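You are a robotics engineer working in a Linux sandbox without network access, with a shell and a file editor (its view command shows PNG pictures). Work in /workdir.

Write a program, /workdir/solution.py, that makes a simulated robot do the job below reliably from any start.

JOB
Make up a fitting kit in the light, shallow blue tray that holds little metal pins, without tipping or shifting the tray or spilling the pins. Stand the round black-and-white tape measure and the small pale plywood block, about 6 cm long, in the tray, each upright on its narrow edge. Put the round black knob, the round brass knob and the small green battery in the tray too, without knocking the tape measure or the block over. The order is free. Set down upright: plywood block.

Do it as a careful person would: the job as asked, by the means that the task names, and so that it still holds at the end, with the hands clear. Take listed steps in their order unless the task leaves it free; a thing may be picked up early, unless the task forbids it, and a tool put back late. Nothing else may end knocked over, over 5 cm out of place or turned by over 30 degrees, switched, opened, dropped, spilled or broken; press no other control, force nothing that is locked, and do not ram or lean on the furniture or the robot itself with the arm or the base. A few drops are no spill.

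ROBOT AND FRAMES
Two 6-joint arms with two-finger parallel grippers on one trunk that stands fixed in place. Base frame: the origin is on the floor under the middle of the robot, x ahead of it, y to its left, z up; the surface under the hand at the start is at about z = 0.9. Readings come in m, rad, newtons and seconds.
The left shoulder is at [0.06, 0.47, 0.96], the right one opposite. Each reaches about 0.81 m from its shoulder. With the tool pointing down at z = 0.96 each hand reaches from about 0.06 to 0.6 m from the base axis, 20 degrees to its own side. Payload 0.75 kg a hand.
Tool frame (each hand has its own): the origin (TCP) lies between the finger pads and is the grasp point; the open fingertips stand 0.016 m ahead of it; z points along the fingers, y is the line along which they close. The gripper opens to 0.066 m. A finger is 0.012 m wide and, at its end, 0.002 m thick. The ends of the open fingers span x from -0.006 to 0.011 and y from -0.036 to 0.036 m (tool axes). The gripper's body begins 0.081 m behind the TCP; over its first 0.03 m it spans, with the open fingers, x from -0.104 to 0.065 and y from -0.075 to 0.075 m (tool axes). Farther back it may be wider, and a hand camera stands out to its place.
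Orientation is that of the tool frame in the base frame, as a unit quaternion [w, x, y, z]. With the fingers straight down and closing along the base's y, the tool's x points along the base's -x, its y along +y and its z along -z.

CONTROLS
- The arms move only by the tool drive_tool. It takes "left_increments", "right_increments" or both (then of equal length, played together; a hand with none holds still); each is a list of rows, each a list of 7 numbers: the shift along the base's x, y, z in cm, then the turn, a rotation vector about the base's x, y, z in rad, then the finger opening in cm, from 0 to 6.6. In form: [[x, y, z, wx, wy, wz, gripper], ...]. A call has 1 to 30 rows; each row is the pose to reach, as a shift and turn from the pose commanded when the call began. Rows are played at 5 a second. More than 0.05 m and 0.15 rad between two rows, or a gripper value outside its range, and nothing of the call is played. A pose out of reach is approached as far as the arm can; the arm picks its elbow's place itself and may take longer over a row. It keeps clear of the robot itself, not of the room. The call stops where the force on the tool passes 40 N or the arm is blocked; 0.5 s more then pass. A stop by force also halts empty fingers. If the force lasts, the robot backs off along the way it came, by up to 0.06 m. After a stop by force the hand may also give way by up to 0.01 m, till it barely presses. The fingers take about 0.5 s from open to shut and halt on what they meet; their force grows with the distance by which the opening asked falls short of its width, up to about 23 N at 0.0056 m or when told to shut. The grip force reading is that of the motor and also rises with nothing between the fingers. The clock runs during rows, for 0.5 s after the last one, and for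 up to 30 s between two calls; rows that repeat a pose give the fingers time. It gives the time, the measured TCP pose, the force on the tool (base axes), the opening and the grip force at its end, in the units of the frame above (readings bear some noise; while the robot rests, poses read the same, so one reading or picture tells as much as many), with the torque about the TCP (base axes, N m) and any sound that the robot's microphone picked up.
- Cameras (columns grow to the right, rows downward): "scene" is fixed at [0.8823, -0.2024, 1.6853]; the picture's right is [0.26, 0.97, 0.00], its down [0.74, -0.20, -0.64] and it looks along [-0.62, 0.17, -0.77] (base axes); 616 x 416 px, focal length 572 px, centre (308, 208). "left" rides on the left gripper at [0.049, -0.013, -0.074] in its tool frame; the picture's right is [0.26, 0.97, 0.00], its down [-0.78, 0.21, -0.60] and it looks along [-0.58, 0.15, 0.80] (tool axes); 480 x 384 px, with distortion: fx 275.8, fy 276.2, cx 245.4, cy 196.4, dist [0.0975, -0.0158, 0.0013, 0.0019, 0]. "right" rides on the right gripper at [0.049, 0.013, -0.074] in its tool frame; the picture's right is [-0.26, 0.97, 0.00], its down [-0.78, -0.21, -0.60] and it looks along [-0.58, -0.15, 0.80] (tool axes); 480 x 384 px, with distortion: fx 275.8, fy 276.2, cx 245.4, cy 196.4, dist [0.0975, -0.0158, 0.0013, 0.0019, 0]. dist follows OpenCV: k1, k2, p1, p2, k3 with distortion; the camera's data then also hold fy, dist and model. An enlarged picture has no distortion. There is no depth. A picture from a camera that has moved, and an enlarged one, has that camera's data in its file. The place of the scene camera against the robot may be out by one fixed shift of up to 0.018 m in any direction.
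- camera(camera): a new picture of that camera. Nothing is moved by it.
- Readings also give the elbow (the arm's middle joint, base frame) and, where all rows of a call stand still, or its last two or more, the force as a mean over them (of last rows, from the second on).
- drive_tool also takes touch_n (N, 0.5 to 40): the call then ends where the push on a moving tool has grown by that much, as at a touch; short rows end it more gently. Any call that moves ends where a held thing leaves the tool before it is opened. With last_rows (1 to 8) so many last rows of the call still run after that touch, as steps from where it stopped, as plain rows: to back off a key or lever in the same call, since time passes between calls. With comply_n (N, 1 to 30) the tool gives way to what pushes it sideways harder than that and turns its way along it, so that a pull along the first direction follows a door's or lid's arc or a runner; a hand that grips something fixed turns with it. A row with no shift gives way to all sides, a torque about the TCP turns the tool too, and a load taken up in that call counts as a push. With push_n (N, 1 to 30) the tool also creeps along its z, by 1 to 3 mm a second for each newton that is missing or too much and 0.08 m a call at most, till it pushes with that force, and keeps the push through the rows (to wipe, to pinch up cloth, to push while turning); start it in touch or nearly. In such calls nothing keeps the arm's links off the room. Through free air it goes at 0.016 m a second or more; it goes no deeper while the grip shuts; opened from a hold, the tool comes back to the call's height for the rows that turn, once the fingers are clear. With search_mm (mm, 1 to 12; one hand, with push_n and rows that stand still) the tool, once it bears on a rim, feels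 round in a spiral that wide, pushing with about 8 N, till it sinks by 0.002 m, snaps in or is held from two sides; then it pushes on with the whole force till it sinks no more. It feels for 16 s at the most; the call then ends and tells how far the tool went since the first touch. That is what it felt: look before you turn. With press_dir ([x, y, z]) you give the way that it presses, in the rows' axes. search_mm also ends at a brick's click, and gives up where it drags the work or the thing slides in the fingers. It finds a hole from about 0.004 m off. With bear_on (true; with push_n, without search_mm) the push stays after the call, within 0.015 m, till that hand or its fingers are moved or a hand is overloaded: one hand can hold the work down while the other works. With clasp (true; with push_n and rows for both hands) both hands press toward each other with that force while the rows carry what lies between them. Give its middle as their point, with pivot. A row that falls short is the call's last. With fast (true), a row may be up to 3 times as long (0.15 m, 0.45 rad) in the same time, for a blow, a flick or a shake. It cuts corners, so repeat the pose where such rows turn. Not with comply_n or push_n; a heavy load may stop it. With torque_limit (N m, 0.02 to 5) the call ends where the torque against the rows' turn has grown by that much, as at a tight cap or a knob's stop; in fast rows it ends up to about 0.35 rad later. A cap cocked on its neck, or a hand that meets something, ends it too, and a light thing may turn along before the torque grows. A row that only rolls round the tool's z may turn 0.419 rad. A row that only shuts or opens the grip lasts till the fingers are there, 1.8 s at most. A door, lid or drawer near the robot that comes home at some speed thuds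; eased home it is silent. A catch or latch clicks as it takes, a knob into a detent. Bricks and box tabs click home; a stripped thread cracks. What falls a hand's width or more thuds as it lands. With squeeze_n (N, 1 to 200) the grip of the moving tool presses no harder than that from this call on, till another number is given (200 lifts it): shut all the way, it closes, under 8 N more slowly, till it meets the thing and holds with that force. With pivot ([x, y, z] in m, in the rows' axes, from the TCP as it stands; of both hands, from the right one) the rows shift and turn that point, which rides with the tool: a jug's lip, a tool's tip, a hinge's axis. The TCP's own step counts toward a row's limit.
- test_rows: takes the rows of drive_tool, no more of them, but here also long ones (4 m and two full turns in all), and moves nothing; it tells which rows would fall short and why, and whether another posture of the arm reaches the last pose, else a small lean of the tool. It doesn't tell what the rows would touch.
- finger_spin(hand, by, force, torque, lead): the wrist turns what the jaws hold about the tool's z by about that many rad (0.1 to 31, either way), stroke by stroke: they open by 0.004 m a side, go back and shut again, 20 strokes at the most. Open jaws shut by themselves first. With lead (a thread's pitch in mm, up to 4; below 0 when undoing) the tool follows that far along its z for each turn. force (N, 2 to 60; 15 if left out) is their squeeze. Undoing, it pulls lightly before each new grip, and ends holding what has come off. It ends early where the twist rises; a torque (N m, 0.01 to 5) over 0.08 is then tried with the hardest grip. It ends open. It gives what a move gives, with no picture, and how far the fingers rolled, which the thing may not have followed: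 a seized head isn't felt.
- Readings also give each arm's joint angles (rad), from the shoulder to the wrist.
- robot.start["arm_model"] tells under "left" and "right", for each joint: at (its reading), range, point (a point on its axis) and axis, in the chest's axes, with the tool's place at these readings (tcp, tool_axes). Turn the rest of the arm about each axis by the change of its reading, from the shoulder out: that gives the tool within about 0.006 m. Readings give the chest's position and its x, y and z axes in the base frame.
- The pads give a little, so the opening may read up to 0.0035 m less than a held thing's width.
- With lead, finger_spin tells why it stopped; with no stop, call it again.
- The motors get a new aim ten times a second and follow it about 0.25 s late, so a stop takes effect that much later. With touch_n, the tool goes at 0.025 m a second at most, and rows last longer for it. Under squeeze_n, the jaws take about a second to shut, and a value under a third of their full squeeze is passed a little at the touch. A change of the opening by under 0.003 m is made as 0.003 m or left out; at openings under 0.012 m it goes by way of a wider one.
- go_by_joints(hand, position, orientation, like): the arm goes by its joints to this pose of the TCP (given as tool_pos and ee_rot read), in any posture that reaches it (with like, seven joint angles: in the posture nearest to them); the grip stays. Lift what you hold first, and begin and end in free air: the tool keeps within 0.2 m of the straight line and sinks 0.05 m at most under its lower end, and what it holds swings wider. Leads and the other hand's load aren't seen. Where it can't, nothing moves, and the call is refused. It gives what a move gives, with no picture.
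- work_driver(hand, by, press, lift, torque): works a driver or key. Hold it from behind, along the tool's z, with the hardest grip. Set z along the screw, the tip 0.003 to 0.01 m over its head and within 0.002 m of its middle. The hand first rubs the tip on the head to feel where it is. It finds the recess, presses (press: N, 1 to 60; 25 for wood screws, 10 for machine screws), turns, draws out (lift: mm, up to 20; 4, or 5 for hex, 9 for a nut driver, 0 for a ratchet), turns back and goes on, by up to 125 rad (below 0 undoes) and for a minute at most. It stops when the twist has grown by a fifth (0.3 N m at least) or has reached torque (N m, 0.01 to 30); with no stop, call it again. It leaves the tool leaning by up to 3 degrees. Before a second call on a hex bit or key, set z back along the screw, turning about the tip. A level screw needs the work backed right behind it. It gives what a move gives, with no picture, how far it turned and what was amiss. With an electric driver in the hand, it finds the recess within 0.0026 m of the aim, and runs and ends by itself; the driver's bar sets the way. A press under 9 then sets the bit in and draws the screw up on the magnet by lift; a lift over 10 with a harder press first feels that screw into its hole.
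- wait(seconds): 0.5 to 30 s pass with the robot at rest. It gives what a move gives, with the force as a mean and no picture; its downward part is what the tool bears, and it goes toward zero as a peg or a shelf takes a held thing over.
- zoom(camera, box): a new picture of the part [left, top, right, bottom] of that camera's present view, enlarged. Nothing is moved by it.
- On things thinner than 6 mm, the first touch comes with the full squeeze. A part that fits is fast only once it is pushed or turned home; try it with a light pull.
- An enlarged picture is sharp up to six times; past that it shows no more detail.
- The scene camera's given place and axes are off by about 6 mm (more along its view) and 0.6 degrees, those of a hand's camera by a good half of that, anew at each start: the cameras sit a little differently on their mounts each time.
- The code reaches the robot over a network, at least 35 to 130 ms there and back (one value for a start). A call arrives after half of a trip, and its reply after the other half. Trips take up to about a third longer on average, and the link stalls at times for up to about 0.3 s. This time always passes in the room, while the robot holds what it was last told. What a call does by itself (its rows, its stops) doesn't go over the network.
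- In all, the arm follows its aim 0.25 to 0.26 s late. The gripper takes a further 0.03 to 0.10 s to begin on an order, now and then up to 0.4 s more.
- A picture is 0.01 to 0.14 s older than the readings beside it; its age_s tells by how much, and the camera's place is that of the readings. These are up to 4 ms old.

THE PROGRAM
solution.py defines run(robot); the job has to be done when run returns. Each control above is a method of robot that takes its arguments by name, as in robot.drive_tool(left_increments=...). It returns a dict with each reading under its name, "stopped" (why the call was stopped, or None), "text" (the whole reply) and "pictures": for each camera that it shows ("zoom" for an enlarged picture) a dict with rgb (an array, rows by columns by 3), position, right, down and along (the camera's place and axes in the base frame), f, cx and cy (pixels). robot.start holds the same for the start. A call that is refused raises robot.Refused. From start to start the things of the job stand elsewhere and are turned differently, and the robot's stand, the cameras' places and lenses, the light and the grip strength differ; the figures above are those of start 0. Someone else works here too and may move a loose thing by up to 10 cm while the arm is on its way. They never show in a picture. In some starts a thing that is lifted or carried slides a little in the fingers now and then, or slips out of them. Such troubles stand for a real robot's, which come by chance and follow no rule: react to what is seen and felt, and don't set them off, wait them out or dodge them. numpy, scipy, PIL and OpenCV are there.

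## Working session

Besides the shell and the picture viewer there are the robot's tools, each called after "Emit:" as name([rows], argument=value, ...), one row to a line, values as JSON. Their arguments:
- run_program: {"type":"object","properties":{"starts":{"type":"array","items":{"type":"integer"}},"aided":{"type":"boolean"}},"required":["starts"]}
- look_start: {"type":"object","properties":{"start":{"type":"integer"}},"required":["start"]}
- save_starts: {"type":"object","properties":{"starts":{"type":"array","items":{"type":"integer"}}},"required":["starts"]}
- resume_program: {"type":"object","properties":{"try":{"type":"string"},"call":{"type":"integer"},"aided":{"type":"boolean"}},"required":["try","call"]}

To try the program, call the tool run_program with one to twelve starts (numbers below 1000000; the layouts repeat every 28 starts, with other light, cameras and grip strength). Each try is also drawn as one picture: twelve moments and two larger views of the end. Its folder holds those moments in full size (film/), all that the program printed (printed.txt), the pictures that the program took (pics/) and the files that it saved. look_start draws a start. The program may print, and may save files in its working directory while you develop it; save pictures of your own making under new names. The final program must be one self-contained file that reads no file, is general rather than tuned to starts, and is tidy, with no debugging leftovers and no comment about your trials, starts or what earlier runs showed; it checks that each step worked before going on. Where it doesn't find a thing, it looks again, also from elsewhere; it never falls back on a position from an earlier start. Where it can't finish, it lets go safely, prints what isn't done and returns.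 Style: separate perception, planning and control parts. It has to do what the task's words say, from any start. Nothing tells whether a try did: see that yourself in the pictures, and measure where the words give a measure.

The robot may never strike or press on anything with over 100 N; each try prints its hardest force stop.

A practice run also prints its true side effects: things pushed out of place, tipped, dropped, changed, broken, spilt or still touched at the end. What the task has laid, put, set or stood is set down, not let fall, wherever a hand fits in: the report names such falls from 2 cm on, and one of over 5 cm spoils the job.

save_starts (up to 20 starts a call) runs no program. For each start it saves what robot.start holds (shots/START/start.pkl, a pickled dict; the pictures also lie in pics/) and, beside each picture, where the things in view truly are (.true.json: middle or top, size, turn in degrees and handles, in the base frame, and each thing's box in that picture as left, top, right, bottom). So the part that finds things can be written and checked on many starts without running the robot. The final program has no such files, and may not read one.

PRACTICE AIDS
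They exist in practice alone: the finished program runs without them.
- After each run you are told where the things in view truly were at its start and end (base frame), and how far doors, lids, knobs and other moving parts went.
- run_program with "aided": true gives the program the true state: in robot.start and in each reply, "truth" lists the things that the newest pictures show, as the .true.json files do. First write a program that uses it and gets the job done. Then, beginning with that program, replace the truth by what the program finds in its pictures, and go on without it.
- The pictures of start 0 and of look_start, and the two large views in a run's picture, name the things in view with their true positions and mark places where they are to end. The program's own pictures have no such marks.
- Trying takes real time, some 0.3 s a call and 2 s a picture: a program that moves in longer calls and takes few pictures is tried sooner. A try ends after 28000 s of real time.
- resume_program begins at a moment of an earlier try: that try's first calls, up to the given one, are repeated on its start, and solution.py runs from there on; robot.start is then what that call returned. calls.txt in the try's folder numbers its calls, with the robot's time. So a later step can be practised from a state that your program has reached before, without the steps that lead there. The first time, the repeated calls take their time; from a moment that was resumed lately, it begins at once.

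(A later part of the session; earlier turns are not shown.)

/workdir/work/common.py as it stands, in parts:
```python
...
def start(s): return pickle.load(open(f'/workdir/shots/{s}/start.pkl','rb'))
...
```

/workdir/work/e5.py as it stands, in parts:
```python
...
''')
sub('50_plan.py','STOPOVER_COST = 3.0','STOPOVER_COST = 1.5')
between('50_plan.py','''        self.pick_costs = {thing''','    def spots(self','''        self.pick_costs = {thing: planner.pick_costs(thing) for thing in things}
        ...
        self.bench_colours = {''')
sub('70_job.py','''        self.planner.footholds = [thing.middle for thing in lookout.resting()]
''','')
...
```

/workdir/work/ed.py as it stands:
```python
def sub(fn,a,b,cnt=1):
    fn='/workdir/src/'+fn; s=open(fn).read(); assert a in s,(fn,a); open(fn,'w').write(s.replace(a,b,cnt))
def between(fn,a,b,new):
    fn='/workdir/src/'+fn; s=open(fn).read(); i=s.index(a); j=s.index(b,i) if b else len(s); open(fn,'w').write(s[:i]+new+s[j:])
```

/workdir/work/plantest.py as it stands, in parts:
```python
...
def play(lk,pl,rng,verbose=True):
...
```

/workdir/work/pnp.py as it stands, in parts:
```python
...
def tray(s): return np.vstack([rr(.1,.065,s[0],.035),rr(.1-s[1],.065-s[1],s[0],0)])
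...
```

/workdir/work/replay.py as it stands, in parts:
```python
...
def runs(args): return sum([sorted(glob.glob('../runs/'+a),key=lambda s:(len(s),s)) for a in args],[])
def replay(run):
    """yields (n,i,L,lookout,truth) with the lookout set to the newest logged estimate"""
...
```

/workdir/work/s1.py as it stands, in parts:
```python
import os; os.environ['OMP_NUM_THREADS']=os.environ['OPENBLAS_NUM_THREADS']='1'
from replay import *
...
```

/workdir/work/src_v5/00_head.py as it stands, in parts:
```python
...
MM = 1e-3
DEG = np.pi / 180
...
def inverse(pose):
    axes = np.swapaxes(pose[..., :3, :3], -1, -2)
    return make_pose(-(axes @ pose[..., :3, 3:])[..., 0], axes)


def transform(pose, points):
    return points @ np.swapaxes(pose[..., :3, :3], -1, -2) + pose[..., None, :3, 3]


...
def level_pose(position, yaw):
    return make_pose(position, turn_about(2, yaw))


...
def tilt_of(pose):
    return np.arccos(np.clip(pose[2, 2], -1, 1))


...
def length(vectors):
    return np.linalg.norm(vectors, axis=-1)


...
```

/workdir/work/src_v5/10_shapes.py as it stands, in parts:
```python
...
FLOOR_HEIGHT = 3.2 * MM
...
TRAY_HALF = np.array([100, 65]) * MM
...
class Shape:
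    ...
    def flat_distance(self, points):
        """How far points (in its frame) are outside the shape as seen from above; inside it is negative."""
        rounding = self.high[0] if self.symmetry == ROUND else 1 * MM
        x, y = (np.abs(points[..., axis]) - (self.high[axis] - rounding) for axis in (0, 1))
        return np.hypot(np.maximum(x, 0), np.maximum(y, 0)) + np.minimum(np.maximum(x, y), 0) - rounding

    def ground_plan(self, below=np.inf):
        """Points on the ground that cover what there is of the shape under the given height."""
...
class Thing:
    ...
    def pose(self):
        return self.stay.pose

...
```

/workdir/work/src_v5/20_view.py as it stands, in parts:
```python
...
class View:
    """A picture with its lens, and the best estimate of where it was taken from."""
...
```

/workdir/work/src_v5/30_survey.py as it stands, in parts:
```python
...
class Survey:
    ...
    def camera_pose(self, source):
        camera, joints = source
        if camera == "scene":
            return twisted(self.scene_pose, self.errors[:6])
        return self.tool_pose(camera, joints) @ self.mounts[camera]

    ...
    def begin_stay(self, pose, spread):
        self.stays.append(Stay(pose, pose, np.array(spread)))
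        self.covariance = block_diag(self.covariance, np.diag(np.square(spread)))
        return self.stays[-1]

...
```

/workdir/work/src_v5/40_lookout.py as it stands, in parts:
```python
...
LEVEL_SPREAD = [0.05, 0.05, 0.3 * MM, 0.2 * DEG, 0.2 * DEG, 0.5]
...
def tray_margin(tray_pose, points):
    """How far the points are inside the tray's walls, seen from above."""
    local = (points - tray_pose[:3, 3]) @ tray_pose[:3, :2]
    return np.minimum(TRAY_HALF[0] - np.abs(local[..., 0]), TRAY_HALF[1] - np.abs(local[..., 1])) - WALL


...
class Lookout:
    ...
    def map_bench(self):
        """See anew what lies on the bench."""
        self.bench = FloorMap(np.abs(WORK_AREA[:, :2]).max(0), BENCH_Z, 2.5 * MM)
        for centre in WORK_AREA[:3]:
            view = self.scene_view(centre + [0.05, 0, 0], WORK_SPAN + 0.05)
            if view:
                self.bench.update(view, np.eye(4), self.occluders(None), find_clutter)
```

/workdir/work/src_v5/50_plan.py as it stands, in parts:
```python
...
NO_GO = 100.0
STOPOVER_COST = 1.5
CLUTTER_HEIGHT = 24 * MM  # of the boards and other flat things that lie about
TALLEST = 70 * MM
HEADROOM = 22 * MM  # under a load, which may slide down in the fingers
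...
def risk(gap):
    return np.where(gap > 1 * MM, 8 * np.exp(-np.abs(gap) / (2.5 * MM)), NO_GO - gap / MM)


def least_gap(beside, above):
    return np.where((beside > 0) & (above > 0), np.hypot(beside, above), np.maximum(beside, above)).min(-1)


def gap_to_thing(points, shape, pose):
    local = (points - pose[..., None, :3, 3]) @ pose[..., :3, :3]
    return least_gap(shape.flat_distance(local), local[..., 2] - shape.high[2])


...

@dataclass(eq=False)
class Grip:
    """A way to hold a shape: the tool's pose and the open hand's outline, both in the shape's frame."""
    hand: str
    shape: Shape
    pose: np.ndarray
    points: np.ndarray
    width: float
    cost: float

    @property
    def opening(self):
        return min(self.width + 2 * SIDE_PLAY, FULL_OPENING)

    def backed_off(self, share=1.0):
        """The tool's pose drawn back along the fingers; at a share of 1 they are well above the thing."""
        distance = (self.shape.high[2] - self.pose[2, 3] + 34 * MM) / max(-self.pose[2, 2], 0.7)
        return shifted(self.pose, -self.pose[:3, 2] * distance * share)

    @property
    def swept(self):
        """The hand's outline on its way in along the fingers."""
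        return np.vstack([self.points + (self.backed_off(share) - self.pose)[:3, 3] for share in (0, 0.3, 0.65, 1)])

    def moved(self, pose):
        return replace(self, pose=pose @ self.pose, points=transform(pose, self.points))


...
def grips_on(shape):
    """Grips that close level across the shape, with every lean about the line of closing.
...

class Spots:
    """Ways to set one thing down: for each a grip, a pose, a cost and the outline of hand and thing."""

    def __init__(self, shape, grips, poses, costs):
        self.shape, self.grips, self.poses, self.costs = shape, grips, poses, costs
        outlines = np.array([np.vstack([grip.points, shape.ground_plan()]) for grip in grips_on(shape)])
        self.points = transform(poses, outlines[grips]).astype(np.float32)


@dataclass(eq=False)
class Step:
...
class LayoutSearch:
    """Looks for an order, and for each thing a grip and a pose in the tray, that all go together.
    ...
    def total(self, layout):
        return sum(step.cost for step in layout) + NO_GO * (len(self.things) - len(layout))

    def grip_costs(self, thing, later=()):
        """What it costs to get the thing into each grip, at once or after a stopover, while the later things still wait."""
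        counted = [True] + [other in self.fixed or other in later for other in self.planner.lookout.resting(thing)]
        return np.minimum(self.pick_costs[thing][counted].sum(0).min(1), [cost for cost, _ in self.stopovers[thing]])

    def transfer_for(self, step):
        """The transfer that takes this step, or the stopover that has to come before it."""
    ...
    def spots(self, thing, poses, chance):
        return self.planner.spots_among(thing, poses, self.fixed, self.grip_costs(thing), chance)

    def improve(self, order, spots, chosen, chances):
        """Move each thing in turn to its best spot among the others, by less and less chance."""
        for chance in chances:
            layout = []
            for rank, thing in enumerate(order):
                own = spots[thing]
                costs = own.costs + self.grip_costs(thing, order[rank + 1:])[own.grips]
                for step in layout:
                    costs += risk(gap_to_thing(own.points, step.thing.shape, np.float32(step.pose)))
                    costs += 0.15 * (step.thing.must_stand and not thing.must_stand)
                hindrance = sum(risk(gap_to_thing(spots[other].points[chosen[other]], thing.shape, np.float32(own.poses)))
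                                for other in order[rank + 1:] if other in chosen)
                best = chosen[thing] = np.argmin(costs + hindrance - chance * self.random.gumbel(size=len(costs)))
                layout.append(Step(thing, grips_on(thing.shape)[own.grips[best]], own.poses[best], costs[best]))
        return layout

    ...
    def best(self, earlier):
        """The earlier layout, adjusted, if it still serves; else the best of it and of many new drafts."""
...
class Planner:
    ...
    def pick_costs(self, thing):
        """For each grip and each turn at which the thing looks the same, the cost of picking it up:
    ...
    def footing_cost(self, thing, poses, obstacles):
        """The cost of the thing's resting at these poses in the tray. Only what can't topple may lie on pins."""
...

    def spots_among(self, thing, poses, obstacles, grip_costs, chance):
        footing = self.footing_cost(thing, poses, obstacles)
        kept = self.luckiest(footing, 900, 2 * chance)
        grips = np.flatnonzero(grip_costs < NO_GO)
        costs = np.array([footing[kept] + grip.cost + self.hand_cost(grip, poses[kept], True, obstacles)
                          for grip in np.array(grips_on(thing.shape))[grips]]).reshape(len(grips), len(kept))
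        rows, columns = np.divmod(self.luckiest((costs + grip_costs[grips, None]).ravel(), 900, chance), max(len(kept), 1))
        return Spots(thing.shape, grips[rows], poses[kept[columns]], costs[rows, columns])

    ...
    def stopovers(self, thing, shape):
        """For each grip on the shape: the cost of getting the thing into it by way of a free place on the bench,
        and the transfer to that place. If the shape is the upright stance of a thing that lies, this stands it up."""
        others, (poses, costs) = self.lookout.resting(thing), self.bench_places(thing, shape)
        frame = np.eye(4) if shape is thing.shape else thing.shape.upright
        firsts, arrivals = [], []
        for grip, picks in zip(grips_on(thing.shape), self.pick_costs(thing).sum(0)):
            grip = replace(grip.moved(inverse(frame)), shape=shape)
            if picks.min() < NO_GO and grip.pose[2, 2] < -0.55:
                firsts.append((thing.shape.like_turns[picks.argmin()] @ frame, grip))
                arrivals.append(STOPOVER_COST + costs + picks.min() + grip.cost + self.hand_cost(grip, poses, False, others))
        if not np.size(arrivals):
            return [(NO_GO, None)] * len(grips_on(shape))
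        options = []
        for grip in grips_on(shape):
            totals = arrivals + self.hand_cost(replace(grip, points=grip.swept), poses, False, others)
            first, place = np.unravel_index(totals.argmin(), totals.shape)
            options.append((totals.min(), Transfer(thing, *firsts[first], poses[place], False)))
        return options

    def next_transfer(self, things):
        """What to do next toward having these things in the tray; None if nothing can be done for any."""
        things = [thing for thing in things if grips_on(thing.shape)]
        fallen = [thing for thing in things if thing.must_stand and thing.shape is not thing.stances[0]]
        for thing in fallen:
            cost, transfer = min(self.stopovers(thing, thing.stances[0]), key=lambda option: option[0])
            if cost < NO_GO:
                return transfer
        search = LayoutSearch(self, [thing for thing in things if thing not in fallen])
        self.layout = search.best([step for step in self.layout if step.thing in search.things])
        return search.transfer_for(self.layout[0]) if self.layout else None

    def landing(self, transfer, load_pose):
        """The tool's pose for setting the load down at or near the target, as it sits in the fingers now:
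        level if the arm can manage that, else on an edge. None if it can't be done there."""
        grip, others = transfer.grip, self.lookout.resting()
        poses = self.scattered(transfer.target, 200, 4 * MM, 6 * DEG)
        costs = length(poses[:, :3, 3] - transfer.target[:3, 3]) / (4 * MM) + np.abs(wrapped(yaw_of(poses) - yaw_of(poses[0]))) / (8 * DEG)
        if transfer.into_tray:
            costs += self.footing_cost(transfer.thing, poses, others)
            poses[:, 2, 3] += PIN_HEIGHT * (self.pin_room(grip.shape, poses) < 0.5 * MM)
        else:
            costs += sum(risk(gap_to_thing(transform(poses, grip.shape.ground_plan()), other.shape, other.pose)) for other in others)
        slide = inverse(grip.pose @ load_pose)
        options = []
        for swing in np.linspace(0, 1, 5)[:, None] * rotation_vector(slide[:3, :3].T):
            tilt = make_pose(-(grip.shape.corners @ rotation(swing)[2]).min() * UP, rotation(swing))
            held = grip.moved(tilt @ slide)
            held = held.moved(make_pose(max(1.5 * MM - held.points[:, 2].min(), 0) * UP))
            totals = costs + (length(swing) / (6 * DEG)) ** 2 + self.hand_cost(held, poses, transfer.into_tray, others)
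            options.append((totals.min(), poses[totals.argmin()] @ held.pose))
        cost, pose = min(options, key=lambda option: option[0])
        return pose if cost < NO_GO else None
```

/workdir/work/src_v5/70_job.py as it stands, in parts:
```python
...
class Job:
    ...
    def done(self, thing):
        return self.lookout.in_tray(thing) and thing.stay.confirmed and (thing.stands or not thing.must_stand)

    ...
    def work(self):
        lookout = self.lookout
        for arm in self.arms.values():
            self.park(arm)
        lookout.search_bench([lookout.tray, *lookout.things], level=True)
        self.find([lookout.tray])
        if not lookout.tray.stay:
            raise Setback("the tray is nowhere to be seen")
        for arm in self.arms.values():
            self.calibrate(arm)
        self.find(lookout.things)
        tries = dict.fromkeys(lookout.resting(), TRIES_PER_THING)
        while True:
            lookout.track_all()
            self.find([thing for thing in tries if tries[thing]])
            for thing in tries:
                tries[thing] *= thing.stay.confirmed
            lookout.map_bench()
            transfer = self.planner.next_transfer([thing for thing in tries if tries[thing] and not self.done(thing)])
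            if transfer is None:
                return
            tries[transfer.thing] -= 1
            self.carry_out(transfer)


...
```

```bash
cd /workdir/work; cat > e7.py <<'E'
from ed import *
sub('50_plan.py','''STOPOVER_COST = 1.5
''','''STOPOVER_COST = 1.5
REARRANGING_COST = 20.0
''')
between('50_plan.py','''class Spots:''','''

@dataclass(eq=False)
class Step''','''class Spots:
    """Ways to set one thing down: for each a grip, a pose, a cost, the outline of hand and thing,
    and what each of the waiting things adds to the cost for as long as it stays where it is."""

    def __init__(self, shape, grips, poses, costs, waiting):
        self.shape, self.grips, self.poses, self.costs = shape, grips, poses, costs
        outlines = np.array([np.vstack([grip.points, shape.ground_plan()]) for grip in grips_on(shape)])
        self.points = transform(poses, outlines[grips]).astype(np.float32)
        self.waiting_costs = {other: risk(gap_to_thing(self.points, other.shape, np.float32(other.pose))) for other in waiting}
''')
sub('50_plan.py','''        return self.planner.spots_among(thing, poses, self.fixed, self.grip_costs(thing), chance)
''','''        grips, poses, costs = self.planner.spots_among(thing, poses, self.fixed, self.grip_costs(thing), chance)
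        return Spots(thing.shape, grips, poses, costs, [other for other in self.things if other is not thing])
''')
sub('50_plan.py','''        return Spots(thing.shape, grips[rows], poses[kept[columns]], costs[rows, columns])''','''        return grips[rows], poses[kept[columns]], costs[rows, columns]''')
sub('50_plan.py','''    def spots_among(self, thing, poses, obstacles, grip_costs, chance):
''','''    def spots_among(self, thing, poses, obstacles, grip_costs, chance):
        """The grips, poses and costs of about the best ways to set the thing down at one of these poses."""
''')
sub('50_plan.py','''                own = spots[thing]
                costs = own.costs + self.grip_costs(thing, order[rank + 1:])[own.grips]
''','''                own, later = spots[thing], [other for other in self.things if other not in order[:rank + 1]]
                costs = own.costs + self.grip_costs(thing, later)[own.grips] + sum(own.waiting_costs[other] for other in later)
''')
between('50_plan.py','''    def next_transfer(self, things):''','''    def landing(''','''    def standing_up(self, thing):
        """The transfer that stands a fallen thing up on the bench, or else one that lays it where that can be done."""
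        lying = [option for option, grip in zip(self.stopovers(thing, thing.shape), grips_on(thing.shape))
                 if grip.moved(inverse(thing.shape.upright)).from_above]
        for options in (self.stopovers(thing, thing.stances[0]), lying):
            cost, transfer = min(options, key=lambda option: option[0], default=(NO_GO, None))
            if cost < NO_GO:
                return transfer
        return None

    def next_transfer(self, things, placed):
        """What to do next toward having these things in the tray; None if nothing can be done for any.
        One of the placed things is moved again if it takes the room that another needs."""
        things, placed = ([thing for thing in group if grips_on(thing.shape)] for group in (things, placed))
        fallen = [thing for thing in things if thing.must_stand and thing.shape is not thing.stances[0]]
        for thing in fallen:
            if transfer := self.standing_up(thing):
                return transfer
        least, earlier = np.inf, self.layout
        for again in ([], *([thing] for thing in placed)):
            if least > REARRANGING_COST:
                search = LayoutSearch(self, [thing for thing in things if thing not in fallen] + again)
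                layout = search.best([step for step in earlier if step.thing in search.things])
                if (cost := search.total(layout) + REARRANGING_COST * len(again)) < least:
                    least, self.layout, transfer = cost, layout, search.transfer_for(layout[0]) if layout else None
        return transfer

''')
sub('50_plan.py','''            if picks.min() < NO_GO and grip.pose[2, 2] < -0.55:''','''            if picks.min() < NO_GO and grip.from_above:''')
sub('50_plan.py','''    def backed_off(self, share=1.0):''','''    @property
    def from_above(self):
        return self.pose[2, 2] < -0.55

    def backed_off(self, share=1.0):''')
sub('70_job.py','''            transfer = self.planner.next_transfer([thing for thing in tries if tries[thing] and not self.done(thing)])
''','''            placed = [thing for thing in tries if tries[thing] and self.done(thing)]
            transfer = self.planner.next_transfer([thing for thing in tries if tries[thing] and thing not in placed], placed)
''')
E
PYTHONPATH=. python e7.py && ../build.sh; grep -n "\.shape" ../src/50_plan.py | grep -E "own\.shape|spots.*\.shape" ; cat replay.py; cat plantest.py | head -60
```

```text
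1981 solution.py
247:                hindrance = sum(risk(gap_to_thing(spots[other].points[chosen[other]], thing.shape, np.float32(own.poses)))
from lib import *
class Fake:
    def __init__(s,st): s.start=st; s.queue=[]
    def camera(s,**k): return s.queue.pop(0)
    def zoom(s,**k): return s.queue.pop(0)
def dec(o):
    for p in o.get('pictures',{}).values():
        if 'rgb' not in p: p['rgb']=cv2.imdecode(p['png'],1)
    return o
def runs(args): return sum([sorted(glob.glob('../runs/'+a),key=lambda s:(len(s),s)) for a in args],[])
def replay(run):
    """yields (n,i,L,lookout,truth) with the lookout set to the newest logged estimate"""
    L=loadq(run)
    if len(L)<150: return
    r=Fake(dec(L[0][2])); job=Job(r); lk=job.lookout; sv=job.survey; n=-1; T={}; ready=False; by={t.name:t for t in [lk.tray]+lk.things}; lk.by=by; lk.job=job
    for i,(name,k,o) in enumerate(L):
        n+=name!='note'
        for x in o.get('truth',[]):
            if x['name'] in NAMES and 'centre' in x: T[NAMES[x['name']]]=x
        if name=='drive_tool':
            for a in job.arms.values(): a.read(o)
        if name=='note' and k['tag']=='track':
            ready=True; sv.errors=k['errors'].copy(); sv.mounts=dict(k['mounts']); lk.finger_support=dict.fromkeys(HANDS,2)
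            for t in by.values(): t.stay=None
            for a,(s,P,c) in k['est'].items(): by[a].shape=by[a].stances[s]; by[a].stay=Stay(P,P,None,c)
            lk.off=(lk.tray.pose-tpose(T['tray']))[:3,3] if 'tray' in T else np.zeros(3)
        if name=='note' and k['tag']=='transfer': cur=k
        if name=='note' and k['tag']=='open':
            a=job.arms[k['hand']]
            if k['to']==0: a.load=by[cur['name']]; a.load.stay=None; a.load_pose=inverse(cur['grip']); lk.grip=cur['grip']
            else: a.load=None
        if ready: yield n,i,L,lk,T
def showfit(v,shape,pose,oc,size=300,label=''):
    ol=v.outline(shape,pose,oc); mid=transform(pose,shape.middle[None])[0]; c=v.project(mid); sc=v.pixels_per_metre(mid); r=min(sc*shape.radius*1.25,230); k=size/2/r
    tol=max(1,.5*MM*sc); im=cv2.warpAffine(np.clip(v.image**.7*[210,200,190],0,255).astype(np.uint8),np.array([[k,0,size/2-k*c[0]],[0,k,size/2-k*c[1]]]),(size,size),flags=cv2.INTER_CUBIC)
    if len(ol.pixels):
        off,f=v.edge_offsets(ol,int(2*tol+.5))
        for u,a,b in zip(ol.pixels,off,f): cv2.circle(im,tuple(((u-c)*k+size/2).round().astype(int)),1,(0,255,0) if b and abs(a)<1.2*tol else (255,200,0) if b else (255,0,0),-1)
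    cv2.putText(im,label,(2,12),0,.42,(255,255,0),1); return im
from world import *
import resource
SN={'tray':'tray','tape measure':'tape','black knob':'blk','brass knob':'brs','plywood block':'ply','battery':'bat'}
def play(lk,pl,rng,verbose=True):
    out=[]; t0=time.time(); todo=lambda:[t for t in lk.resting() if not (lk.in_tray(t) and (t.stands or not t.must_stand))]
    for _ in range(14):
        tr=pl.next_transfer(todo())
        if tr is None: break
        g=tr.grip; ld=pl.landing(tr,inverse(g.pose)) if setattr(tr.thing,'stay',None) is None else 0
        out.append(f"{SN[tr.thing.name]}-{g.hand[0]}{round(np.arccos(-g.pose[2,2])/DEG)}{'W' if g.width>.04 else ''}"+(f":{pl.layout[0].cost:.1f}" if tr.into_tray else f"@{tr.target[0,3]:.2f},{tr.target[1,3]:.2f}")+('' if ld is not None else ' NOLANDING'))
        P=(ld@inverse(g.pose)) if ld is not None else tr.target; P=level_pose(P[:3,3]+rng.normal(size=3)*[1.2e-3,1.2e-3,0],yaw_of(P)+rng.normal()*.015)
        tr.thing.shape=g.shape; tr.thing.stay=Stay(P,P,None,True)
    return ' '.join(out)+(f' LEFT {[t.name for t in todo()]}' if todo() else '')+f' ({time.time()-t0:.0f}s {resource.getrusage(0).ru_maxrss//1024}MB)'
def true_world(s):
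    r=Fake(start(s)); sv=Survey(r.start); lk=Lookout(r,sv,{}); T=truths({'truth':truth(s)})
    for t in [lk.tray]+lk.things:
        if t.name in T: t.shape=t.stances[0]; t.stay=sv.begin_stay(T[t.name],LEVEL_SPREAD)
    lk.pins=pickle.load(open('pinmap.pkl','rb'))
    lk.scene_view=lambda c,s:lk.overview; lk.map_bench()
    return lk,Planner(sv,lk)
if __name__=='__main__':
    for a in sys.argv[1:]:
        if a.isdigit(): lk,pl=true_world(int(a)); print(a,len(lk.resting()),play(lk,pl,np.random.default_rng(1)),flush=True)
        else:
            for run in runs([a]): job=world(run); print(run[8:],play(job.lookout,job.planner,np.random.default_rng(1)),flush=True)
```

```bash
cd /workdir/work; cat > e8.py <<'E'
from ed import *
sub('50_plan.py','''        self.shape, self.grips, self.poses, self.costs = shape, grips, poses, costs
''','''        self.grips, self.poses, self.costs = grips, poses, costs
''')
between('50_plan.py','''        least, earlier = np.inf''','''    def landing(''','''        things = [thing for thing in things if thing not in fallen]
        plans = [self.lay_out(things, 0)]
        if plans[0][0] > REARRANGING_COST:
            plans += [self.lay_out([*things, again], REARRANGING_COST) for again in placed]
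        _, self.layout, transfer = min(plans, key=lambda plan: plan[0])
        return transfer

''')
sub('50_plan.py','''    def next_transfer(self''','''    def lay_out(self, things, surcharge):
        """The cost of the best layout for these things, that layout, and the transfer with which it begins."""
        search = LayoutSearch(self, things)
        layout = search.best([step for step in self.layout if step.thing in things])
        return search.total(layout) + surcharge, layout, search.transfer_for(layout[0]) if layout else None

    def next_transfer(self''')
E
PYTHONPATH=. python e8.py && ../build.sh
sed -i 's/pl.next_transfer(todo())/pl.next_transfer(todo(),[t for t in lk.resting() if t not in todo()])/' plantest.py
cat > pt3.py <<'E'
import os; os.environ['OMP_NUM_THREADS']=os.environ['OPENBLAS_NUM_THREADS']='1'
from plantest import *
for run in runs(sys.argv[1:]):
    for n,i,L,lk,T in replay(run):
        if L[i][0]=='note' and L[i][1]['tag']=='transfer': lk.pins.distances=L[i][1]['pins']*MM+.4*MM; lk.job.survey.begin_stay(L[i][1]['source'],LEVEL_SPREAD)
    lk.overview=View(dec(L[-1][2])['pictures']['scene'],lk.bench_colours['scene'],lk.survey.camera_pose(('scene',None)))
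    lk.scene_view=lambda c,s:lk.overview; lk.map_bench()
    print(run[8:],play(lk,lk.job.planner,np.random.default_rng(1)),flush=True)
E
(python pt3.py 016_start229 016_start230 016_start224 > o1.txt 2>&1 &  OMP_NUM_THREADS=1 OPENBLAS_NUM_THREADS=1 timeout 500 python plantest.py 0 2 3 4 19 21 22 23 > o2.txt 2>&1; wait); cat o1.txt o2.txt
```

```text
1985 solution.py
016_start229  LEFT ['plywood block'] (0s 200MB)
016_start230 tape-r5@0.32,-0.14 tape-l55:8.4 (4s 309MB)
016_start224  LEFT ['tape measure'] (0s 309MB)
0 5 bat-l20:1.4 blk-r35:0.6 ply-l40W:3.5 brs-r20:1.8 tape-r20:0.4 (64s 219MB)
2 5 blk-l45:1.6 bat-l35W:2.3 brs-r5@0.31,-0.02 brs-l20:1.8 ply-l45:1.6 tape-r40@0.37,0.03 tape-l20:0.4 (74s 243MB)
3 5 blk-r10@0.36,-0.04 blk-l45:1.8 bat-l20:1.3 brs-r5@0.33,-0.04 brs-l40:1.0 ply-l45:3.0 tape-r5@0.31,-0.03 tape-l25:0.5 (86s 266MB)
4 5 blk-l45:3.6 brs-r25@0.41,0.00 brs-l30:1.1 ply-l45:2.9 bat-l25:1.2 tape-r0@0.34,-0.05 tape-l25:0.5 (77s 280MB)
19 5 brs-r35:0.6 blk-r25:3.3 bat-l30:3.2 ply-l45:2.9 tape-r55:2.8 (63s 287MB)
21 5 brs-l45:4.0 blk-l25:1.7 bat-l35:1.7 ply-l35:2.6 tape-r40:2.7 (73s 311MB)
```

```bash
cd /workdir/work; export OMP_NUM_THREADS=1 OPENBLAS_NUM_THREADS=1; (timeout 300 python -m cProfile -s cumtime plantest.py 0 2>&1 | head -32 | cut -c1-150 > o2.txt &
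cat > pt4.py <<'E'
from plantest import *
for run in runs(sys.argv[1:]):
    for n,i,L,lk,T in replay(run):
        if L[i][0]=='note' and L[i][1]['tag']=='transfer': lk.pins.distances=L[i][1]['pins']*MM-1*MM; lk.job.survey.begin_stay(L[i][1]['source'],LEVEL_SPREAD)
    lk.overview=View(dec(L[-1][2])['pictures']['scene'],lk.bench_colours['scene'],lk.survey.camera_pose(('scene',None)))
    lk.scene_view=lambda c,s:lk.overview; lk.map_bench(); pl=lk.job.planner
    th=lk.things[1]; print(th.stances.index(th.shape),tilt_of(th.pose)/DEG,tray_margin(lk.tray.pose,transform(th.pose,th.shape.corners))*1e3)
    pc=pl.pick_costs(th); print(np.round(pc[0].min(),1),np.round(pc.sum(0).min(),1))
    print(run[8:],play(lk,pl,np.random.default_rng(1)),flush=True)
E
python pt4.py 016_start229 016_start230 > o1.txt 2>&1; wait); cat o1.txt o2.txt
```

```text
1 6.149918253866692 [ 6.5 19.7  6.3 19.6 -2.6 45.3 -4.6 43.3]
100.0 107.3
016_start229  LEFT ['plywood block'] (0s 205MB)
0 0.0 [51.3 51.4 35.3 35.3 44.7 44.6 54.4 54.4]
0.0 0.2
016_start230 ply-l45:4.4 tape-r30:6.1 (26s 310MB)
0 5 bat-l20:1.4 blk-r35:0.6 ply-l40W:3.5 brs-r20:1.8 tape-r20:0.4 (78s 219MB)
         5579264 function calls (5563089 primitive calls) in 78.903 seconds

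   Ordered by: cumulative time

   ncalls  tottime  percall  cumtime  percall filename:lineno(function)
    414/1    0.005    0.000   78.908   78.908 {built-in method builtins.exec}
        1    0.000    0.000   78.908   78.908 plantest.py:1(<module>)
        1    0.001    0.001   77.913   77.913 plantest.py:4(play)
        6    0.001    0.000   77.774   12.962 50_plan.py:400(next_transfer)
        6    0.000    0.000   77.732   12.955 50_plan.py:394(lay_out)
    28720   15.256    0.001   62.307    0.002 50_plan.py:29(gap_to_thing)
        6    0.016    0.003   50.221    8.370 50_plan.py:259(best)
      144    0.295    0.002   44.072    0.306 50_plan.py:237(improve)
    16240    0.071    0.000   37.978    0.002 {built-in method builtins.sum}
    10393    0.368    0.000   28.578    0.003 50_plan.py:289(hand_cost)
        6    0.002    0.000   27.510    4.585 50_plan.py:210(__init__)
       15    0.151    0.010   26.147    1.743 50_plan.py:364(stopovers)
    28735   23.052    0.001   26.042    0.001 10_shapes.py:70(flat_distance)
    39128   21.950    0.001   23.207    0.001 50_plan.py:25(least_gap)
     7090    0.099    0.000   20.223    0.003 50_plan.py:247(<genexpr>)
    19175    0.037    0.000   17.250    0.001 50_plan.py:297(<genexpr>)
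       17    0.003    0.000    9.035    0.531 50_plan.py:253(refined)
       70    0.001    0.000    6.108    0.087 50_plan.py:233(spots)
    10393    0.170    0.000    5.294    0.001 50_plan.py:282(reach_cost)
    25650    0.337    0.000    4.713    0.000 30_survey.py:64(joints_for)
       70    0.075    0.001    4.545    0.065 50_plan.py:333(spots_among)
    31179    0.050    0.000    4.530    0.000 50_plan.py:284(<genexpr>)
    10408    0.247    0.000    3.879    0.000 50_plan.py:34(gap_to_tray)
    25652    1.317    0.000    3.211    0.000 00_head.py:168(solve)
    86205    2.990    0.000    2.990    0.000 10_shapes.py:73(<genexpr>)
       30    0.039    0.001    2.733    0.091 50_plan.py:300(pick_costs)
```

```bash
cd /workdir/work; cat > e9.py <<'E'
from ed import *
sub('10_shapes.py','''np.hypot(np.maximum(x, 0), np.maximum(y, 0))''','''np.sqrt(np.maximum(x, 0) ** 2 + np.maximum(y, 0) ** 2)''')
sub('50_plan.py','''np.hypot(beside, above)''','''np.sqrt(beside ** 2 + above ** 2)''')
E
PYTHONPATH=. python e9.py; cat > crowd.py <<'E'

_run2=run
def run(robot):
    c=[t['centre'] for t in robot.start['truth'] if t['name']=='hardware tray' and 'centre' in t][0]
    crowd=any(abs(c[0]-x)+abs(c[1]-y)<.002 for x,y in ((.39,.019),(.449,.001),(.456,.005),(.495,.028),(.365,.028),(.435,.091),(.509,.053)))
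    state={'left':2 if crowd else 0}; nt=getattr(Planner.next_transfer,'_o',Planner.next_transfer)
    def nt2(self,things,placed):
        if not state['left']: return nt(self,things,placed)
        state['left']-=1; lk=self.lookout; tape=lk.things[0]; self.layout=[]
        p=self.random.uniform(-1,1,(40000,3))*[*(TRAY_HALF-15*MM),np.pi]
        poses=lk.tray.pose@level_pose(np.c_[p[:,:2],np.full(len(p),FLOOR_HEIGHT)],p[:,2])
        ok=poses[self.footing_cost(tape,poses,placed)<12][:,:3,3]
        if not len(ok): return nt(self,things,placed)
        mid=ok[(length(ok[:,None]-ok)<.04).sum(1).argmax()]
        small=[t for t in things if not t.must_stand]; th=small[int(c[1]*1000)%len(small)]
        fc=self.footing_cost; self.footing_cost=lambda t,ps,o:fc(t,ps,o)+length(ps[:,:3,3]-mid)*400
        tr=nt(self,[th],[]); del self.footing_cost; self.layout=[]
        print('crowding with',th.name)
        return tr
    nt2._o=nt; Planner.next_transfer=nt2
    _run2(robot)
E
cd ..; ./build.sh work/crowd.py; cd work; OMP_NUM_THREADS=1 timeout 300 python plantest.py 0
```

```text
2006 solution.py
0 5 bat-l20:1.4 blk-r35:0.6 ply-l40W:3.5 brs-r20:1.8 tape-r20:0.4 (46s 217MB)
```

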